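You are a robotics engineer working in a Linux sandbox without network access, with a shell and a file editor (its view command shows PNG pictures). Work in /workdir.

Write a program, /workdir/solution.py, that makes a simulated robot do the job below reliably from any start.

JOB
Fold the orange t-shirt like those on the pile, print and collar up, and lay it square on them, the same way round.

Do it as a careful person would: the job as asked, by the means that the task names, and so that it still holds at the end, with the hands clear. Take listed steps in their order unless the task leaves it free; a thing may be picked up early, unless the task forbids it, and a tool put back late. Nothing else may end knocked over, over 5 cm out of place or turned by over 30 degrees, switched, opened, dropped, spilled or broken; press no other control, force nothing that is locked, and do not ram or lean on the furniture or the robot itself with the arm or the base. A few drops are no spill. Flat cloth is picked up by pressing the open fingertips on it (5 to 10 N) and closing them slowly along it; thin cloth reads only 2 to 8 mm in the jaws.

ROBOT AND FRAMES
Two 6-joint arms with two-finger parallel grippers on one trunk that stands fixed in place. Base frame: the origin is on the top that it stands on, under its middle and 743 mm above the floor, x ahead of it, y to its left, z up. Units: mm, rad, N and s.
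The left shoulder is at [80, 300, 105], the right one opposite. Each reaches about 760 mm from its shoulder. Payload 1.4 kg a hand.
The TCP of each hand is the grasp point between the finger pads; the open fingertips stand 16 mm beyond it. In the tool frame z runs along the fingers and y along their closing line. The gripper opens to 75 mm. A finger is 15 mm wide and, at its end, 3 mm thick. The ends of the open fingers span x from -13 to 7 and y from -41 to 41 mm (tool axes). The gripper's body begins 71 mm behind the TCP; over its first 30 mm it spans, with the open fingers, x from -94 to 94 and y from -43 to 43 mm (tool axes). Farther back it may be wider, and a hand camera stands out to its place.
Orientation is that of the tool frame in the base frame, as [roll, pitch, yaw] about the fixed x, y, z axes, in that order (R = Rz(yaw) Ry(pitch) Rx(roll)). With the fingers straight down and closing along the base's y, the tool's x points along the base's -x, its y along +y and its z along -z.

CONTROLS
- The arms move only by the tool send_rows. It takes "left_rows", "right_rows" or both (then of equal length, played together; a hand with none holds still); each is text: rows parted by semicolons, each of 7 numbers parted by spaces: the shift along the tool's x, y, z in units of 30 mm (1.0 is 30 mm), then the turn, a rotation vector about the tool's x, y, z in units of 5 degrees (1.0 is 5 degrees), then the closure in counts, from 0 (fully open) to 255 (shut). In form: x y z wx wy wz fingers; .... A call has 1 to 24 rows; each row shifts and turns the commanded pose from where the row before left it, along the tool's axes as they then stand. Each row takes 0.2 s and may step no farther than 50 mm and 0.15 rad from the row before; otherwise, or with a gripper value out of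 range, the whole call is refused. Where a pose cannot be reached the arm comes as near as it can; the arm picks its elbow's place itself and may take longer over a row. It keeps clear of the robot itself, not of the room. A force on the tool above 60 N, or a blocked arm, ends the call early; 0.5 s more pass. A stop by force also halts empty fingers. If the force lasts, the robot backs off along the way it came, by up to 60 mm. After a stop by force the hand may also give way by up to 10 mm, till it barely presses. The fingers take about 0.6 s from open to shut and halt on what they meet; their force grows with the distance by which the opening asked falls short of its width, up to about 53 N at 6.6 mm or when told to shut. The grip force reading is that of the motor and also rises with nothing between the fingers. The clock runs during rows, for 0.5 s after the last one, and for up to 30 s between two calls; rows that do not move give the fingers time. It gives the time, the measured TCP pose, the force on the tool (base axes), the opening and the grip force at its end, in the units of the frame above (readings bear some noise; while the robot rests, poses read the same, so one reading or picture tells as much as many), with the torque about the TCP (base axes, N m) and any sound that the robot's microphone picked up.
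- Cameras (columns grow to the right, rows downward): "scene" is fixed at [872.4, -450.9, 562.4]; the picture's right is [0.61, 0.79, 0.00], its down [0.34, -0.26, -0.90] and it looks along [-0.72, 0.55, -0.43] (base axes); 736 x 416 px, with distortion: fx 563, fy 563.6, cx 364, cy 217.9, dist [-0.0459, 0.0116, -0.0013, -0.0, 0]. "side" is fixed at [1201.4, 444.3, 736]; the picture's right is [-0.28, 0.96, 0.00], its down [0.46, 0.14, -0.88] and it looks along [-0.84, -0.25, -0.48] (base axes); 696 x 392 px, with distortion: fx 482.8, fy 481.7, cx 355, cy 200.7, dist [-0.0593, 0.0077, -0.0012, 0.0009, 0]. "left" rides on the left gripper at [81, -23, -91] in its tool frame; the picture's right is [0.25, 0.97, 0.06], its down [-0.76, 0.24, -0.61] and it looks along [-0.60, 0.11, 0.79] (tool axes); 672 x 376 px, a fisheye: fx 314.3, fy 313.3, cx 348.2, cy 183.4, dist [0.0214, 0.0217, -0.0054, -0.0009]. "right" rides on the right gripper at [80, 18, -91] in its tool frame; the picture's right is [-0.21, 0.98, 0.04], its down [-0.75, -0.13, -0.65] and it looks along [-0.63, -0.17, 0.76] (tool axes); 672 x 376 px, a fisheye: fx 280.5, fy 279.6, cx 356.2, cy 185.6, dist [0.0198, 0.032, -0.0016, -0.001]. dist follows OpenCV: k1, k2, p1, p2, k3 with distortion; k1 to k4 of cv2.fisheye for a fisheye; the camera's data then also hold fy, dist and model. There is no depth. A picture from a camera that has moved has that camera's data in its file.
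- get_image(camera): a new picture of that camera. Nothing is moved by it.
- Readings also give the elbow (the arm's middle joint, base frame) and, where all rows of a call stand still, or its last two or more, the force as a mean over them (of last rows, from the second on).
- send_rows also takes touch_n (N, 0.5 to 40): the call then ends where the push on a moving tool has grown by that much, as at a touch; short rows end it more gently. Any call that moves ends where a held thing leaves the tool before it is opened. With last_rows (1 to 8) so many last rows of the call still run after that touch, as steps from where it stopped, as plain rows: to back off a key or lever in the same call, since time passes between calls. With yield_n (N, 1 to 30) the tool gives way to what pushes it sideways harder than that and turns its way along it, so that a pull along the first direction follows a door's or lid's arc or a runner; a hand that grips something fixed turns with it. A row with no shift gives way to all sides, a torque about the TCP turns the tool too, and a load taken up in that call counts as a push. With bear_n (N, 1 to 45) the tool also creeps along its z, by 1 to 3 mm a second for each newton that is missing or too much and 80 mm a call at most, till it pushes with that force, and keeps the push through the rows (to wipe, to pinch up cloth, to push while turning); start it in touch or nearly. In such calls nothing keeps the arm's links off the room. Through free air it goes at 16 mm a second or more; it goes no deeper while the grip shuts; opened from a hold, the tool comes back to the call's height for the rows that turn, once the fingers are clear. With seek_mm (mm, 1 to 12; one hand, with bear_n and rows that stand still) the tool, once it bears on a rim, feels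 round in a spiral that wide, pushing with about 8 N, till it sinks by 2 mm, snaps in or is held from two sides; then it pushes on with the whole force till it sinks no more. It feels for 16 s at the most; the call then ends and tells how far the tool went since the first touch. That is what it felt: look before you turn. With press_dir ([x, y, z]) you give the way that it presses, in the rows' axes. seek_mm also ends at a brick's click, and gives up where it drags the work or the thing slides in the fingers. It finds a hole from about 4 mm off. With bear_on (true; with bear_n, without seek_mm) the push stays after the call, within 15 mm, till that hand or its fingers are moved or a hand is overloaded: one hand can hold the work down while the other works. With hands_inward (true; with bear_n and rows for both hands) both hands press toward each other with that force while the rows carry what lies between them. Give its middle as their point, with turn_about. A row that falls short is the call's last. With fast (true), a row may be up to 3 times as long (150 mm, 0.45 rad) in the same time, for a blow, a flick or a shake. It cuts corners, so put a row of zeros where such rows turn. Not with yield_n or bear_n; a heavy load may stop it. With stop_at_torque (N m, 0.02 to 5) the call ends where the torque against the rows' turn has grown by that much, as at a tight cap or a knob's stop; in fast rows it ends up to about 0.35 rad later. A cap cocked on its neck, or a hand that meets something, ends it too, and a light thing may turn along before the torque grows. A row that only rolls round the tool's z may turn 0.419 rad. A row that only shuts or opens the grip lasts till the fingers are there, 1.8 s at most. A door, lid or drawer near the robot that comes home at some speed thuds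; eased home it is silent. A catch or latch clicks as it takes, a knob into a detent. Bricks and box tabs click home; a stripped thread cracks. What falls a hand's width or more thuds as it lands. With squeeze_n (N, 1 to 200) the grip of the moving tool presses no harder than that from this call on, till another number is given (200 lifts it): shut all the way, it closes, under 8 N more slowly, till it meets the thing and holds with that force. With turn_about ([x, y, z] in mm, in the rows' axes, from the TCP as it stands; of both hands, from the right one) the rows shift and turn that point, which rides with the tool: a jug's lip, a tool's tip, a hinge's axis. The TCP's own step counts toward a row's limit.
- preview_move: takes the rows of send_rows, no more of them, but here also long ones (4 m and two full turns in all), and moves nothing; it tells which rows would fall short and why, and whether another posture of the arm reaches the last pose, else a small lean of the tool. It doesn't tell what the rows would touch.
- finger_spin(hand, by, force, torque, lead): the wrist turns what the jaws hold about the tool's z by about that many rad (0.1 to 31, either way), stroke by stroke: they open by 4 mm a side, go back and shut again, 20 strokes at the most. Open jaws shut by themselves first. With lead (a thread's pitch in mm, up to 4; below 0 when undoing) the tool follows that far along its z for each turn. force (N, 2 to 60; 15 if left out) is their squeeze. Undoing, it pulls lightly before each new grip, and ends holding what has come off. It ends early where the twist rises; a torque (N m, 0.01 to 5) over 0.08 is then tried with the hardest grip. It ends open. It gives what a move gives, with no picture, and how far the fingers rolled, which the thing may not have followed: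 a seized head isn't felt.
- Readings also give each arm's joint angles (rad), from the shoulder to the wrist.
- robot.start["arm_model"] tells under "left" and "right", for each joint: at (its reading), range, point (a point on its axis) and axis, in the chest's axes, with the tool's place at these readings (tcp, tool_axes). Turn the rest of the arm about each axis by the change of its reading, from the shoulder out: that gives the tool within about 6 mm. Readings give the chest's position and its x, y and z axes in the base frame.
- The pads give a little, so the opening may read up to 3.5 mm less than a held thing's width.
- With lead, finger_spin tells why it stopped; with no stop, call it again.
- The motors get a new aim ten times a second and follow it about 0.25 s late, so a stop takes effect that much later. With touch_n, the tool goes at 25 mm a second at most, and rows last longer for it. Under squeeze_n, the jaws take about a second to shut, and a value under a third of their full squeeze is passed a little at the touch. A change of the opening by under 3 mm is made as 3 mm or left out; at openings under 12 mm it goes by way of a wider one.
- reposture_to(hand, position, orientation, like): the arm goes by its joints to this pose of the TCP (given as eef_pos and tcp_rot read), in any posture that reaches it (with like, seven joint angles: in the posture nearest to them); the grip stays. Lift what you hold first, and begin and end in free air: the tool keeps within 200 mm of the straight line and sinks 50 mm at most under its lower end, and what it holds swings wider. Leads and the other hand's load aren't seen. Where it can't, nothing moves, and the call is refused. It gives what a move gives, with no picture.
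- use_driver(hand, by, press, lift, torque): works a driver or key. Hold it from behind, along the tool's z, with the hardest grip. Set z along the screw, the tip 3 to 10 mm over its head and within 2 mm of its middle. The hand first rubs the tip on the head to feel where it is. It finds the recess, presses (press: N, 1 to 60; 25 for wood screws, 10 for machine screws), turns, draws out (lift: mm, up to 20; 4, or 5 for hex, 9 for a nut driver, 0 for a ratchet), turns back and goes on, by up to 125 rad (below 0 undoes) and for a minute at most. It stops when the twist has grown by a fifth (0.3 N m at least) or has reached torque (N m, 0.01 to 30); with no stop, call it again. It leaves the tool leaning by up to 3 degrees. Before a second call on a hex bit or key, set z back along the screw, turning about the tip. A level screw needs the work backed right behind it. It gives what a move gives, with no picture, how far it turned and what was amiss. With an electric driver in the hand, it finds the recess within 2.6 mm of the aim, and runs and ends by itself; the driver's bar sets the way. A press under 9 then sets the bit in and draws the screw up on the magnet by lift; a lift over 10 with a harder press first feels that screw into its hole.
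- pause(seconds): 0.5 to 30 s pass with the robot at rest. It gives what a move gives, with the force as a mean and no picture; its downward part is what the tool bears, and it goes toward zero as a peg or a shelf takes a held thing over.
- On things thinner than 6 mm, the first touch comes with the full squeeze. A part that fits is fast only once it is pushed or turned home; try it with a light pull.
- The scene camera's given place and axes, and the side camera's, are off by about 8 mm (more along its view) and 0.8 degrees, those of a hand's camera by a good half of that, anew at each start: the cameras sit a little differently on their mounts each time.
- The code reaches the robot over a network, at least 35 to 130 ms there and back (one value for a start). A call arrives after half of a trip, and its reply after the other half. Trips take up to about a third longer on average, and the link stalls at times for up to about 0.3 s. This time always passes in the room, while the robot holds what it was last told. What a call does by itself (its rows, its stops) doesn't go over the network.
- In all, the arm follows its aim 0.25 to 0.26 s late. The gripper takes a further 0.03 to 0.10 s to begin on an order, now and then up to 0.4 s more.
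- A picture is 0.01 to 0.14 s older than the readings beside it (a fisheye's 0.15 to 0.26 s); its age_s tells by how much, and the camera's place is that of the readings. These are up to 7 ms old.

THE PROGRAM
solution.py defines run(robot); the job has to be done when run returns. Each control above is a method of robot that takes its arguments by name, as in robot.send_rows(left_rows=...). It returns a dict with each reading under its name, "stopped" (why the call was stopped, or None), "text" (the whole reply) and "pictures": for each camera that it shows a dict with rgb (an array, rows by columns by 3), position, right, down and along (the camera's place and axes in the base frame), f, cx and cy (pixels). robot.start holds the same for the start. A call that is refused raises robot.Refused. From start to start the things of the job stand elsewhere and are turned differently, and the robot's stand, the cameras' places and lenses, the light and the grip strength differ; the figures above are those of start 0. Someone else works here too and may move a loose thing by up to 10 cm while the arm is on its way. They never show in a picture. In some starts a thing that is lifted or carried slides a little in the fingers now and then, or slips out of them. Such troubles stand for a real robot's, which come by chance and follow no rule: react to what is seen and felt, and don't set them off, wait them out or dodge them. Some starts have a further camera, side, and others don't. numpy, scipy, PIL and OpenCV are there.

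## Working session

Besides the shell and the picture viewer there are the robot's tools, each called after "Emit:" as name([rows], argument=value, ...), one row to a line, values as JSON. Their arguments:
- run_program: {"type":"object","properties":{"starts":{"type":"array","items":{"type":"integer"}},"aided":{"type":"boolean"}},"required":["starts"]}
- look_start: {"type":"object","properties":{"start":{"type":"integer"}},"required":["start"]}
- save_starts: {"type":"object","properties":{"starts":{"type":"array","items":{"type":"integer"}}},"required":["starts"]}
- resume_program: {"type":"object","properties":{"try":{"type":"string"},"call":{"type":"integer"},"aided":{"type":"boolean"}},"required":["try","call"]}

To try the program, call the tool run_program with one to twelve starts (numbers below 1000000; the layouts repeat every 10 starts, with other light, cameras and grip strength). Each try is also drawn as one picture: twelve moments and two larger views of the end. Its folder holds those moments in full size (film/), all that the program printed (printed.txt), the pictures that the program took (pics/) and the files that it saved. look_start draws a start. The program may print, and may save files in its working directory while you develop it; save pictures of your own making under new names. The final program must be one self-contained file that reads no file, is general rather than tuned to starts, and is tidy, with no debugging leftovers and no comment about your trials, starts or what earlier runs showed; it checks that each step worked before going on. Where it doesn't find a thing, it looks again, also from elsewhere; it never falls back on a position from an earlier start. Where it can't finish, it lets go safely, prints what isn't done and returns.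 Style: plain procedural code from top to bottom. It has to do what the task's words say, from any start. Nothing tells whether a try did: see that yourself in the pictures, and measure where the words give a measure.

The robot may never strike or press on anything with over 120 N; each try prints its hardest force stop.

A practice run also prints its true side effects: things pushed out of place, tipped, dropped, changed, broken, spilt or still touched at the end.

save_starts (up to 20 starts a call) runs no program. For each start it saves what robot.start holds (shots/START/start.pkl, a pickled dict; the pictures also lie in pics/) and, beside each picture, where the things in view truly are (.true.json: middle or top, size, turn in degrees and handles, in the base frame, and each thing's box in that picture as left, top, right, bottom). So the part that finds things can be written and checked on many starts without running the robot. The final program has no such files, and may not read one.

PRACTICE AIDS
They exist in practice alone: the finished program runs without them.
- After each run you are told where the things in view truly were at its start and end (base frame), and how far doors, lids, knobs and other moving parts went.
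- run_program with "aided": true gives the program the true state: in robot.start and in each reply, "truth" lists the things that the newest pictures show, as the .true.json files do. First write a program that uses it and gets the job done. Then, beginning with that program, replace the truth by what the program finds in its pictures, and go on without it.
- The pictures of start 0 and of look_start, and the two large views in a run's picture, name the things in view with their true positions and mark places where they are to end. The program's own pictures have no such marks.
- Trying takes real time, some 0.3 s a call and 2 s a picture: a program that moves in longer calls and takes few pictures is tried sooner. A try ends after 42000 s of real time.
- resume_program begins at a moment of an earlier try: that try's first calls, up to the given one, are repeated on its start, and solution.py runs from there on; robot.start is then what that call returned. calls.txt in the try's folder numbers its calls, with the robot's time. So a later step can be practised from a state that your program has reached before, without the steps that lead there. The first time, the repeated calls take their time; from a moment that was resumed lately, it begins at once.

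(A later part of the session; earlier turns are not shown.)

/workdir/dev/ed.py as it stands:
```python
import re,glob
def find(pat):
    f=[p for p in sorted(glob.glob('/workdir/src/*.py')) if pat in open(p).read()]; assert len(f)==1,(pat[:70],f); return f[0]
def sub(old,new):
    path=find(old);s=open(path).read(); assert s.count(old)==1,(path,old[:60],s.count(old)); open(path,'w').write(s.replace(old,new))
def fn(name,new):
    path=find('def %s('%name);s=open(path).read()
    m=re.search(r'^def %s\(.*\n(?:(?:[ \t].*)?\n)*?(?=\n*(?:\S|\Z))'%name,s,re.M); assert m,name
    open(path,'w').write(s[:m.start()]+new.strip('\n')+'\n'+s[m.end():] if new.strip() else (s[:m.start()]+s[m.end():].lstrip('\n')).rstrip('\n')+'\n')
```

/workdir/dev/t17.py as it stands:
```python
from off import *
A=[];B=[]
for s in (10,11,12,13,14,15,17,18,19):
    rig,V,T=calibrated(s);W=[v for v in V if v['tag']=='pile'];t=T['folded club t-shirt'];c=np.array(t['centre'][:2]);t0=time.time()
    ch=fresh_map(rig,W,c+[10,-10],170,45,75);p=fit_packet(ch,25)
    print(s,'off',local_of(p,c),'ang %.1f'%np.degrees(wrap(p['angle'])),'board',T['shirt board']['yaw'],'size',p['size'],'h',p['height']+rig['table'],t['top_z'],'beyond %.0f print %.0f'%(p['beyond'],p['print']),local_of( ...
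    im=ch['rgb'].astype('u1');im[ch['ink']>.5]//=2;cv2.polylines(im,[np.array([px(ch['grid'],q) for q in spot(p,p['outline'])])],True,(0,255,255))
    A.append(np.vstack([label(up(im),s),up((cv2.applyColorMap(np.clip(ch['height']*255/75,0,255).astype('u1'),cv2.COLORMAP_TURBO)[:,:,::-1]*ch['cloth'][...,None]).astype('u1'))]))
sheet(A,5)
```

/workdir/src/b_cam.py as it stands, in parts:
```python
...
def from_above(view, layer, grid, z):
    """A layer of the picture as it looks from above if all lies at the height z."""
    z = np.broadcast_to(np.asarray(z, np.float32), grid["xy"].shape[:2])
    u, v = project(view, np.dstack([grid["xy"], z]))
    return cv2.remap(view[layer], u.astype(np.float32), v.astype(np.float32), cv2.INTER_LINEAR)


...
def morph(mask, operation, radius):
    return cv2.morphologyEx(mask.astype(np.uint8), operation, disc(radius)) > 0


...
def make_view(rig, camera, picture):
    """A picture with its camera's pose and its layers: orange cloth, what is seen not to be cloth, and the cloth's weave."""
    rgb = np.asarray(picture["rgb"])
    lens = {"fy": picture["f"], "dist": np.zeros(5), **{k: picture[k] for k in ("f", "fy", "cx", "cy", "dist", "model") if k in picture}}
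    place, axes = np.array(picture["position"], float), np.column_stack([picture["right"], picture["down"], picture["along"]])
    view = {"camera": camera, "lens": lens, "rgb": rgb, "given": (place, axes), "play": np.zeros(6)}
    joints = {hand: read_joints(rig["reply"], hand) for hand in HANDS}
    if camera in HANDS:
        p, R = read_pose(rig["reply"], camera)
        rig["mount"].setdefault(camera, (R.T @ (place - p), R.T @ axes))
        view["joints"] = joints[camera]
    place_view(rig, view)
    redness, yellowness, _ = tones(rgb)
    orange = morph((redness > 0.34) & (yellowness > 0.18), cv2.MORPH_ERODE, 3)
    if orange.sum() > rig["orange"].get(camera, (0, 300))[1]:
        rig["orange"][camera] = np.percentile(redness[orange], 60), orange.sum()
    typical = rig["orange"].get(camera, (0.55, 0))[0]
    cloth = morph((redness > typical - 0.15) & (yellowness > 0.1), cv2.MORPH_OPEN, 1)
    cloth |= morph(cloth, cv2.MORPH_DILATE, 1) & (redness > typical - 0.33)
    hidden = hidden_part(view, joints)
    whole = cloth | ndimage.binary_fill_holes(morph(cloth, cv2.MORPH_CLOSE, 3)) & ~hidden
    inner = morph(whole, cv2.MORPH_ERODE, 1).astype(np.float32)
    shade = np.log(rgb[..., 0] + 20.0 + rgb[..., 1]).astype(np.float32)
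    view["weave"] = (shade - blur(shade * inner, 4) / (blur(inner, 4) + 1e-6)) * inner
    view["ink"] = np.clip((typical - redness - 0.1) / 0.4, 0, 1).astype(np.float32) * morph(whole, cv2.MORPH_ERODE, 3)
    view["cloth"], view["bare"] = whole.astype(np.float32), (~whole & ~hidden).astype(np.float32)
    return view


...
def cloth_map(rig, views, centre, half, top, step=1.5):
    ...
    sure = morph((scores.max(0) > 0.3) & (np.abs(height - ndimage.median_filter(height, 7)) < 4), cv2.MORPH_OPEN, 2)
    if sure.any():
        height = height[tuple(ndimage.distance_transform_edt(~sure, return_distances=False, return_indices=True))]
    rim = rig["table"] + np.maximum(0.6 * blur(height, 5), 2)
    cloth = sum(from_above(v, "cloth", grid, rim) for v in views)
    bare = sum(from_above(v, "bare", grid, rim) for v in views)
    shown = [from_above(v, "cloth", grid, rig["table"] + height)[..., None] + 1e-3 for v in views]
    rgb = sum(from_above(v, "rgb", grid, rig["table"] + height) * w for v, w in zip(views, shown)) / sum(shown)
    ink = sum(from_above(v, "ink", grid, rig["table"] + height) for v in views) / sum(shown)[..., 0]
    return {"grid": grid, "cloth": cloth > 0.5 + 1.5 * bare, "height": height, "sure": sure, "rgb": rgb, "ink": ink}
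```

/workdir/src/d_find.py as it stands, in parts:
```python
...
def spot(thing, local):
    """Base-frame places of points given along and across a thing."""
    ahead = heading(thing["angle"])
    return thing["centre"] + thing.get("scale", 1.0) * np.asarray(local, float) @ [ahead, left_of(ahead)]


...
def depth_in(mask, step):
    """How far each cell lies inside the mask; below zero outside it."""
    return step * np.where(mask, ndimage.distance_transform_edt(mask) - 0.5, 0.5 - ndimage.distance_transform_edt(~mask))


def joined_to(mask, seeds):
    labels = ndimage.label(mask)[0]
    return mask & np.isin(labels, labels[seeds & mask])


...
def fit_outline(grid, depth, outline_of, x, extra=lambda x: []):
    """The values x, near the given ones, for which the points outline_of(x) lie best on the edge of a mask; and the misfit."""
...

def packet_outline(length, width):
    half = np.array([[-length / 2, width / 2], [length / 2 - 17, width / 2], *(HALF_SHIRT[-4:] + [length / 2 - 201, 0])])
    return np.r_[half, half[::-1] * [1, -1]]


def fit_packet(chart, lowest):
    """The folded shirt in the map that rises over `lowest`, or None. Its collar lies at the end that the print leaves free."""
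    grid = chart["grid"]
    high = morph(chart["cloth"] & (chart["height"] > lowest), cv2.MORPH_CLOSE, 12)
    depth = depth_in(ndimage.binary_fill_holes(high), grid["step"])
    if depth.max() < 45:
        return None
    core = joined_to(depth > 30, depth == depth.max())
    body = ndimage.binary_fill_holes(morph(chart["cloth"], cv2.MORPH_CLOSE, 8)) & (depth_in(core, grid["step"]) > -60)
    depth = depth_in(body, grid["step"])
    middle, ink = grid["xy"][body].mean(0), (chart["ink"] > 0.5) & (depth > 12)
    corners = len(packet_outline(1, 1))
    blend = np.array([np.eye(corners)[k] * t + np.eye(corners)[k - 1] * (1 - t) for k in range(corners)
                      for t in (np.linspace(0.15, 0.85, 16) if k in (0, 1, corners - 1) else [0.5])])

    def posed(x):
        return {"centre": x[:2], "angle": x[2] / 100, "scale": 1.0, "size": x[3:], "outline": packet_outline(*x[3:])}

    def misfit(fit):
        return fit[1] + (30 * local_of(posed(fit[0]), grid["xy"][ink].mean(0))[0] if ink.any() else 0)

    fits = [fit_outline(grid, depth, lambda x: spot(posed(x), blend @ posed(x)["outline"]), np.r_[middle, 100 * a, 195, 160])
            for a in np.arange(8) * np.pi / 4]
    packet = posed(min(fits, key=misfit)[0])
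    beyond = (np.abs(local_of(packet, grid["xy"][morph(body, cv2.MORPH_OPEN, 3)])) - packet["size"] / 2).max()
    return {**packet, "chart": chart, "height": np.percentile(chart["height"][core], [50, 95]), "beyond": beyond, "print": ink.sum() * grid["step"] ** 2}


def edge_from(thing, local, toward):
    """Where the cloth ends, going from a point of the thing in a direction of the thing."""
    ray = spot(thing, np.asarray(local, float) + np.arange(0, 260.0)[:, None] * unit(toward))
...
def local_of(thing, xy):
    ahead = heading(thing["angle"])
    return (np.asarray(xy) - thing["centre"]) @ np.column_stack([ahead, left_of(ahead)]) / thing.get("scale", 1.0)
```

```bash
cd /workdir; cat dev/off.py dev/maps.py dev/lg.py dev/show.sh dev/t16.py dev/dbg.py; ls runs | tail -30; cat shots/10/pics/000_scene.true.json | head -c 2500
```

```text
import sys,time,glob
from lg import load,sheet,label
for f in sorted(glob.glob('/workdir/src/*.py')): exec(compile(open(f).read(),f,'exec'))
np.set_printoptions(precision=2,suppress=True,linewidth=200)
def blank():
    return dict(flaws={'left':np.zeros(45),'right':np.zeros(45),'scene':np.zeros(6),'side':np.zeros(6)},mount={},orange={},ties=[],table=-5.,fixed={},first={h:np.array([0,.45,1.33,1.38,0,0]) for h in HANDS},joints={h:PARKED.copy() for h in HANDS})
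def truths(L):
    return {t['name']:t for e in L for t in sorted(e.get('truth') or [],key=lambda t:t['centre'][2])}
def views_of(rig,L):
    V=[]
    for e in L:
        if 'pic' in e:
            rig['reply']=e['reply'];V.append(make_view(rig,e['cam'],e['pic']));V[-1]['tag']=e['tag'];V[-1]['truth']=truths([e])
    return V
def px(grid,p): return tuple(((np.array(p[:2])-grid['corner'])/grid['step']).round().astype(int)[::-1].tolist())
def up(im): return np.ascontiguousarray(im[::-1,::-1])
import pickle
def calibrated(s):
    L=load(f'007_start{s}');rig,plays=pickle.load(open(f'/tmp/cal{s}.pkl','rb'));rig.update({k:blank()[k] for k in ('fixed','first','joints')});V=views_of(rig,L)
    for v,p in zip(V,plays): v['play']=p;place_view(rig,v)
    return rig,V,truths(L)
import sys,cv2,numpy as np
from lg import load,sheet,label
def draw(e,name,w,top=60,half=None):
    m=e['map'];rgb=cv2.imdecode(m['rgb'],1);n=len(rgb);cloth=np.unpackbits(m['cloth'])[:n*n].reshape(n,n)
    for l in e['lines']:
        p=((l.reshape(-1,2)-m['corner'])/m['step'])[:,::-1].round().astype('i4')
        if len(p)==1: cv2.circle(rgb,tuple(p[0].tolist()),3,(0,255,255),-1)
        else: cv2.polylines(rgb,[p],True,(0,255,255),1)
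    hm=(cv2.applyColorMap(np.clip(m['height']*255./top,0,255).astype('u1'),cv2.COLORMAP_TURBO)[:,:,::-1]*cloth[...,None]).astype('u1')
    k=max(0,int(n/2-half/m['step'])) if half else 0
    f=lambda i:cv2.resize(np.ascontiguousarray(i[::-1,::-1][k:n-k,k:n-k]),(w,w),interpolation=cv2.INTER_AREA)
    return label(f(rgb),name+' '+e['tag'],.55),f(hm)
if __name__=='__main__':
    run,starts=sys.argv[1].split(':');n=int(sys.argv[2]);w=int(sys.argv[3]);tags=sys.argv[4].split(',') if len(sys.argv)>4 and sys.argv[4] else None
    o=dict(a.split('=') for a in sys.argv[5:]);ims=[]
    for s in starts.split(','):
        for e in load(f'{run}_start{s}'):
            if 'map' in e and (not tags or any(t in e['tag'] for t in tags)):
                a,b=draw(e,s,w,float(o.get('top',60)),float(o.get('half',0)));ims.append(np.vstack([a,b]) if o.get('h','1')=='1' else a)
    sheet(ims,n,o.get('out','/workdir/v/a.jpg'))
import pickle,cv2,numpy as np,glob,sys
def load(run):
    d=glob.glob(f'/workdir/runs/{run}')[0]
    L=pickle.load(open(glob.glob(d+'/**/log.pkl',recursive=True)[0],'rb'))
    for e in L:
        if 'pic' in e: e['pic']['rgb']=cv2.imdecode(e['pic']['png'],1)[:,:,::-1].copy()
    return L
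def sheet(ims,n,out='/workdir/v/a.jpg',size=None):
    if size: ims=[cv2.resize(i,size,interpolation=cv2.INTER_AREA) for i in ims]
    ims=list(ims)+[ims[0]*0]*(-len(ims)%n)
    cv2.imwrite(out,np.vstack([np.hstack(ims[k:k+n]) for k in range(0,len(ims),n)])[:,:,::-1],[1,88])
def label(im,t,s=0.8):
    im=np.ascontiguousarray(im).copy();cv2.putText(im,str(t),(5,int(28*s)),0,s,(255,255,0),2 if s>0.6 else 1);return im
if __name__=='__main__':
    cams=sys.argv[2].split(',');n=int(sys.argv[3]);w=int(sys.argv[4])
    tags=sys.argv[5].split(',') if len(sys.argv)>5 else None
    ims=[label(e['pic']['rgb'],f"{i} {e['tag']}") for r in sys.argv[1].split(',') for i,e in enumerate(load(r)) if e.get('cam') in cams and (not tags or any(t in e['tag'] for t in tags))]
    sheet(ims,n,size=(w,w*9//16))
# show.sh RUN START cams ncols width pictags maptags
cd /workdir/dev; python maps.py $1:$2 1 450 $7 top=${TOP:-80} out=/workdir/v/b.jpg; python lg.py $1_start$2 $3 $4 $5 $6; python -c "
import cv2,numpy as np
a=cv2.imread('/workdir/v/a.jpg');b=cv2.imread('/workdir/v/b.jpg');cv2.imwrite('/workdir/v/a.jpg',np.hstack([a,cv2.resize(b,(len(a)*b.shape[1]//len(b),len(a)))]))"
from off import *
S=pickle.load(open('plans.pkl','rb'));A=[]
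PA={0:103,1:174,2:148,3:165,4:121,5:173,6:58,7:76,8:171,9:175}
def clipped(s,sides): return {**s,'outline':np.c_[SHIRT[:,0],np.clip(SHIRT[:,1],*sides)]}
for L in map(int,sys.argv[1]):
    rig,s,T=S[L];sides=[-300,300];s=clipped(s,sides);t0=time.time()
    im=np.zeros((*rig['top'].shape,3),'u1');im[rig['free']>0]=(40,90,60)
    im=cv2.resize(im,None,fx=2,fy=2,interpolation=0);P=lambda p:tuple(2*k for k in px(PLAN,p))
    def show(s,c,name,cost,g):
        cv2.polylines(im,[np.array([P(p) for p in spot(s,s['outline'])])],True,c)
        if g: print('  %s %.1f/%.1f (%d,%d) %d'%(name,cost,plan_grips(rig,g(s))[0][0],*s['centre'],np.degrees(wrap(s['angle']))),end=' |')
    print(L,s['centre'].round(),int(np.degrees(wrap(s['angle']))),end='');show(s,(120,120,120),'',0,None)
    side=lambda d:(lambda t:[fold_grip(rig,t,(65,202*d),(-.53,.85*d),(65,-20*d),18),fold_grip(rig,t,(-178,129*d),(0,d),(-178,53*d),18)])
    R=[(best_place(rig,s,side(d)),d) for d in (1,-1)];(c,s),d=min(R,key=lambda r:r[0][0]);show(s,(255,255,0),'A%d'%d,c,side(d))
    sides[(d+1)//2]=80*d;s=clipped(s,sides);c,s=best_place(rig,s,side(-d));show(s,(0,255,255),'B',c,side(-d))
    half=lambda t:[fold_grip(rig,t,(170,60*d),(1,0),(-165,60*d),35,50,(-.3,0,.3),.8,.9) for d in (1,-1)]
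    s=clipped(s,(-80,80));c,s=best_place(rig,s,half);show(s,(255,80,255),'H',c,half)
    print(' %.0fs'%(time.time()-t0));A.append(label(up(im)[200:530,130:570],L))
sheet(A,5,size=(360,270))

import time, pickle
T0 = time.time()
LOG = []
import builtins
def print(*a):
    with open('dbg.txt', 'a') as f: builtins.print(*a, file=f)
np.set_printoptions(precision=3, suppress=True, linewidth=200)
def thing(r, name):
    c = [t for t in r.get('truth', []) if name in t['name']]
    return max(c, key=lambda t: t['centre'][2]) if c else None
def snap(rig, cams, tag=''):
    for c in cams:
        try: r = rig['robot'].get_image(camera=c)
        except Exception as e:
            print('no pic', c, e); continue
        p = dict(r['pictures'][c]); p['png'] = cv2.imencode('.jpg', p.pop('rgb')[:, :, ::-1], [1, 96])[1]
        LOG.append(dict(tag=tag, cam=c, pic=p, truth=r.get('truth'), reply={k: v for k, v in rig['reply'].items() if k not in ('pictures', 'text')}))
    pickle.dump(LOG, open('log.pkl', 'wb'))
def say(rig, tag, hands=HANDS):
    r = rig['reply']
    print('== %s clock %.1f real %.0f' % (tag, r['clock'], time.time() - T0))
    for h in hands:
        p, R = read_pose(r, h)
        print('   ', h, p, 'off', (p - rig['aim'][h][0]).round(1), np.degrees(turn_of(rig['aim'][h][1].T @ R)).round(1), 'F', r[h + '_ft_force'], 'w', r[h + '_gripper_width'], r[h + '_grasp_force'])
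    t = thing(r, 'orange')
    if t: print('    shirt', t['centre'], 'own', np.array(t['own_corners']).astype(int).tolist(), 'neck', t['neck'], 'top', t['top_z'], t['lies_open'], {k: v for k, v in t.items() if k not in ('name','centre','own_corners','neck','top_z','lies_open','corners','box')})
008_start24
008_start34
008_start4
008_start44
008_start54
008_start64
008_start74
009_start1
009_start11
009_start18
009_start5
010_start74
011_start74
012_start74
013_start74
014_start74
015_start74
016_start74
017_start104
017_start114
017_start14
017_start24
017_start34
017_start4
017_start44
017_start54
017_start64
017_start74
017_start84
017_start94
{"time_s": 0.0, "things": [{"name": "orange club t-shirt", "centre": [310.0, 100.0, 0.0], "corners": [[530.0, -12.0, -1.0], [459.0, 297.0, -1.0], [168.0, 246.0, 2.0], [263.0, -149.0, -1.0]], "top_z": 22.0, "own_corners": [[530.0, -12.0, -1.0], [263.0, -149.0, -1.0], [224.0, 72.0, 16.0], [459.0, 297.0, -1.0]], "lies_open": 0.96, "neck": [219.0, 258.0, -1.0], "box": [314, 116, 516, 307]}, {"name": "shirt basket", "centre": [515.0, 448.0, 29.0], "size": [205.0, 225.0, 65.0], "yaw": 28.0, "tilt": 0, "foot_top_z": [-3.0, 62.0], "box": [405, 19, 528, 112]}, {"name": "folded club t-shirt", "centre": [667.0, 202.0, 38.0], "corners": [[754.0, 121.0, 34.0], [733.0, 295.0, 46.0], [571.0, 255.0, 45.0], [628.0, 90.0, 37.0]], "top_z": 48.0, "box": [507, 95, 614, 172]}, {"name": "folded club t-shirt", "centre": [663.0, 204.0, 18.0], "corners": [[748.0, 121.0, 16.0], [731.0, 295.0, 27.0], [588.0, 288.0, 24.0], [622.0, 93.0, 19.0]], "top_z": 28.0, "box": [503, 118, 607, 177]}, {"name": "shirt board", "centre": [664.0, 204.0, 3.0], "size": [200.0, 235.0, 12.0], "yaw": 13.0, "tilt": 0, "foot_top_z": [-3.0, 9.0], "box": [485, 92, 623, 196]}]}
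```

View /workdir/v/a.jpg

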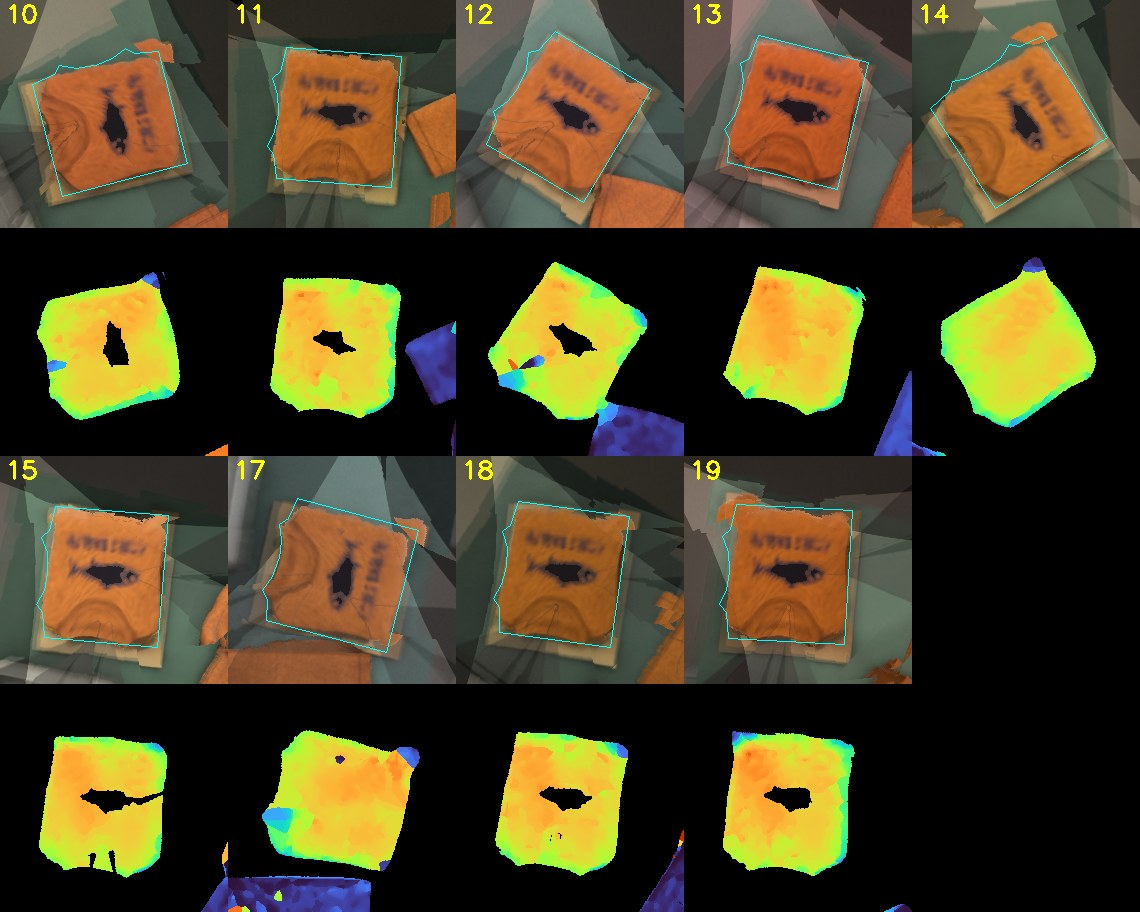

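View /workdir/start0/pics/000_scene.png

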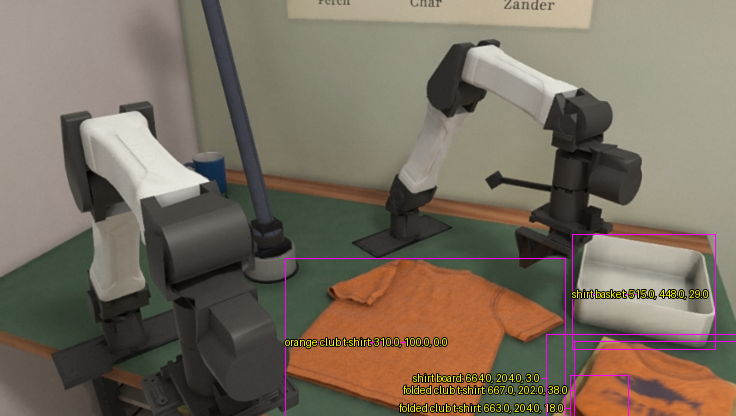

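```bash
cd /workdir/dev; ls /tmp/cal1*.pkl | wc -l; python - <<'E'
from ed import *
fn('packet_outline','''
def packet_outline(length, width):
    half = np.array([[-length / 2, width / 2], [length / 2 - 20, width / 2], [length / 2 - 6, 64], [length / 2, 50], [length / 2 - 7, 28], [length / 2 - 8, 1]])
    return np.r_[half, half[::-1] * [1, -1]]
''')
sub('''    middle, ink = grid["xy"][body].mean(0), (chart["ink"] > 0.5) & (depth > 12)
''','''    middle = grid["xy"][body].mean(0)
    ink = morph(morph((chart["ink"] > 0.15) & (depth > 15), cv2.MORPH_OPEN, 2), cv2.MORPH_CLOSE, 14)
''')
E
sed -i "s/ch\['ink'\]>.5/ch['ink']>.15/" t17.py; python t17.py
```

```text
10
10 off [ 0.25 -1.21] ang 103.3 board 13.0 size [199.41 182.26] h [46.51 50.76] 48.0 beyond 9 print 2308 [[-99.0, -67.0], [76.0, -87.0], [74.0, 80.0], [-100.0, 63.0]] 0.5s
11 off [-2.16  4.81] ang 85.4 board 84.0 size [187.91 198.07] h [41.88 45.43] 46.0 beyond 29 print 1836 [[62.0, -95.0], [85.0, 78.0], [-81.0, 80.0], [-67.0, -95.0]] 0.5s
12 off [-2.96  9.49] ang 58.9 board 58.0 size [183.33 198.9 ] h [39.58 44.1 ] 42.0 beyond 36 print 1870 [[-69.0, -91.0], [62.0, -92.0], [84.0, 83.0], [-83.0, 85.0]] 0.5s
13 off [11.52 -2.73] ang 164.4 board 75.0 size [201.11 174.38] h [44.09 47.27] 42.0 beyond 4 print 2142 [[-89.0, 61.0], [-86.0, -69.0], [87.0, -89.0], [84.0, 79.0]] 0.5s
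14 off [-5.27 -2.15] ang 32.1 board 31.0 size [193.45 199.4 ] h [43.32 47.53] 48.0 beyond 7 print 1737 [[-71.0, -101.0], [58.0, -102.0], [81.0, 72.0], [-86.0, 73.0]] 0.5s
15 off [-8.34 -0.1 ] ang 85.4 board 83.0 size [183.95 197.59] h [40.23 44.73] 45.0 beyond 7 print 1744 [[-76.0, -98.0], [54.0, -101.0], [80.0, 71.0], [-60.0, 100.0]] 0.5s
17 off [ 3.   -7.58] ang 77.6 board -14.0 size [198.33 212.34] h [37.69 42.1 ] 43.0 beyond 10 print 2000 [[-98.0, -72.0], [78.0, -96.0], [79.0, 72.0], [-96.0, 59.0]] 0.5s
18 off [-6.33  4.09] ang 82.4 board 81.0 size [182.24 197.97] h [43.73 48.37] 44.0 beyond 7 print 1638 [[-73.0, -94.0], [57.0, -96.0], [82.0, 77.0], [-85.0, 80.0]] 0.5s
19 off [-8.39  3.34] ang 87.1 board 85.0 size [188.29 201.71] h [39.55 45.53] 42.0 beyond 7 print 1886 [[-77.0, -94.0], [54.0, -98.0], [80.0, 75.0], [-86.0, 79.0]] 0.5s
```

View /workdir/v/a.jpg

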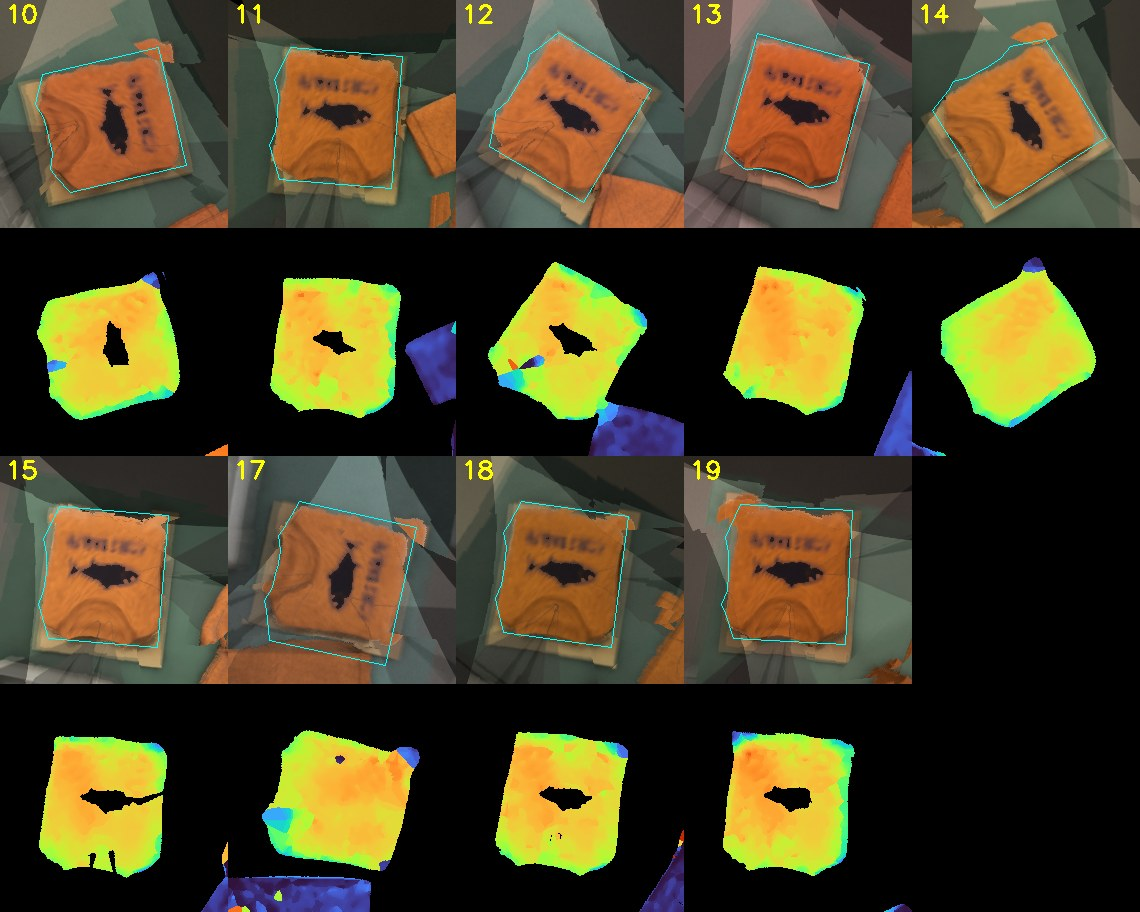

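```bash
cd /workdir/dev; python - <<'E'
from ed import *
sub('''    view["ink"] = np.clip((typical - redness - 0.1) / 0.4, 0, 1).astype(np.float32) * morph(whole, cv2.MORPH_ERODE, 3)
''','')
sub('''    ink = sum(from_above(v, "ink", grid, rig["table"] + height) for v in views) / sum(shown)[..., 0]
''','')
sub(''', "rgb": rgb, "ink": ink}''',''', "rgb": rgb}''')
fn('fit_packet','''
def fit_packet(chart, lowest):
    """The folded shirt in the map that rises over `lowest`, or None. Its collar lies at the end that the print leaves free."""
    grid, red = chart["grid"], chart["rgb"][..., 0]
    cloth = ndimage.binary_fill_holes(morph(chart["cloth"], cv2.MORPH_CLOSE, 4))
    depth = depth_in(ndimage.binary_fill_holes(morph(cloth & (chart["height"] > lowest), cv2.MORPH_CLOSE, 12)), grid["step"])
    if depth.max() < 45:
        return None
    core = joined_to(depth > 30, depth == depth.max())
    body = cloth & (depth_in(core, grid["step"]) > -75) & ~morph(cloth & (chart["height"] < lowest), cv2.MORPH_OPEN, 6)
    body = joined_to(morph(body, cv2.MORPH_OPEN, 3), core)
    depth = depth_in(body, grid["step"])
    ink = grid["xy"][(red < 0.76 * np.median(red[core])) & (depth > 15)]
    corners = len(packet_outline(1, 1))
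    blend = np.array([np.eye(corners)[k] * t + np.eye(corners)[k - 1] * (1 - t) for k in range(corners)
                      for t in (np.linspace(0.15, 0.85, 16) if k in (0, 1, corners - 1) else [0.5])])

    def posed(x):
        return {"centre": x[:2], "angle": x[2] / 100, "scale": 1.0, "size": x[3:], "outline": packet_outline(*x[3:])}

    def print_area(x):
        along, across = local_of(posed(x), ink).T
        return np.where((along < x[3] / 2 - 78) & (np.abs(across) < 62), 1, -2).sum() * grid["step"] ** 2

    fits = [fit_outline(grid, depth, lambda x: spot(posed(x), blend @ posed(x)["outline"]), np.r_[grid["xy"][core].mean(0), 100 * a, 195, 165])
            for a in np.arange(8) * np.pi / 4]
    x = min(fits, key=lambda fit: fit[1] - print_area(fit[0]))[0]
    beyond = (np.abs(local_of(posed(x), grid["xy"][body])) - x[3:] / 2).max()
    return {**posed(x), "chart": chart, "height": np.percentile(chart["height"][core], [50, 95]), "beyond": beyond, "print": print_area(x),"all":[(int(np.degrees(f[0][2]/100)),int(f[1]),int(print_area(f[0]))) for f in fits]}
''')
E
sed -i "s/im\[ch\['ink'\]>.15\]\/\/=2/im[im[...,0]<.76*np.median(im[...,0][ch['cloth']])]\/\/=2;print(p['all'])/" t17.py; python t17.py
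```

```text
10 off [ 0.23 -1.16] ang 103.4 board 13.0 size [199.43 182.24] h [46.51 50.76] 48.0 beyond 3 print 3258 [[-99.0, -67.0], [75.0, -87.0], [74.0, 80.0], [-100.0, 63.0]] 0.5s
[(12, 103, 1064), (14, 103, 1158), (103, 88, 3258), (103, 88, 3258), (192, 87, 85), (192, 87, 85), (282, 109, 713), (282, 109, 713)]
11 off [ 2.57 -0.42] ang 174.0 board 84.0 size [202.3 179.4] h [41.88 45.43] 46.0 beyond 4 print 3110 [[-96.0, -67.0], [78.0, -86.0], [76.0, 81.0], [-98.0, 62.0]] 0.5s
[(-5, 133, 983), (85, 100, 1010), (85, 100, 1010), (174, 91, 3109), (174, 91, 3109), (262, 105, 247), (262, 105, 254), (354, 133, 983)]
12 off [ 8.06 -0.38] ang 147.4 board 58.0 size [201.81 174.94] h [39.58 44.1 ] 42.0 beyond 14 print 3074 [[-94.0, 63.0], [-91.0, -68.0], [84.0, -86.0], [82.0, 81.0]] 0.5s
[(-33, 172, 1095), (59, 146, 947), (59, 146, 947), (147, 121, 3073), (147, 121, 3073), (235, 123, 117), (235, 124, 130), (326, 172, 1095)]
13 off [11.49 -2.73] ang 164.5 board 75.0 size [201.24 174.39] h [44.09 47.27] 42.0 beyond 4 print 2936 [[-89.0, 61.0], [-86.0, -69.0], [87.0, -89.0], [84.0, 79.0]] 0.5s
[(-14, 127, 1107), (76, 96, 641), (76, 96, 641), (164, 70, 2936), (164, 70, 2936), (253, 89, -60), (253, 89, -60), (343, 128, 1107)]
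14 off [-4.67  1.99] ang 121.6 board 31.0 size [204.02 186.57] h [43.32 47.53] 48.0 beyond 3 print 3141 [[-104.0, 67.0], [-104.0, -62.0], [70.0, -84.0], [70.0, 83.0]] 0.5s
[(30, 103, 1359), (32, 104, 1426), (121, 84, 3141), (121, 84, 3141), (211, 91, 157), (211, 91, 164), (301, 115, 1068), (301, 115, 1068)]
15 off [-2.39  5.  ] ang 173.6 board 83.0 size [202.33 175.73] h [40.23 44.73] 45.0 beyond 4 print 3031 [[-102.0, 69.0], [-102.0, -60.0], [72.0, -81.0], [96.0, 60.0]] 0.5s
[(-6, 127, 985), (85, 97, 756), (85, 97, 756), (173, 90, 3030), (173, 90, 3030), (262, 94, 182), (262, 94, 182), (353, 127, 985)]
17 off [3.28 6.6 ] ang 78.1 board -14.0 size [199.48 183.75] h [37.69 42.1 ] 43.0 beyond 5 print 3172 [[-98.0, -57.0], [77.0, -82.0], [79.0, 86.0], [-95.0, 74.0]] 0.5s
[(-10, 124, 1397), (78, 99, 3172), (78, 99, 3172), (167, 116, 229), (167, 116, 229), (258, 144, 985), (259, 144, 985), (349, 124, 1404)]
18 off [1.19 3.19] ang 171.7 board 81.0 size [203.19 175.23] h [43.73 48.37] 44.0 beyond 3 print 3046 [[-97.0, 69.0], [-99.0, -61.0], [76.0, -84.0], [76.0, 83.0]] 0.5s
[(-8, 115, 1001), (82, 90, 603), (82, 90, 603), (171, 80, 3046), (171, 80, 3046), (259, 90, 76), (259, 90, 76), (351, 115, 1001)]
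19 off [0.93 5.1 ] ang 175.7 board 85.0 size [205.95 180.65] h [39.55 45.53] 42.0 beyond 3 print 3208 [[-98.0, 71.0], [-98.0, -60.0], [75.0, -82.0], [75.0, 85.0]] 0.5s
[(-4, 135, 1048), (87, 118, 1089), (87, 118, 1089), (175, 70, 3208), (175, 70, 3208), (264, 104, 211), (264, 104, 198), (304, 831, -3231)]
```

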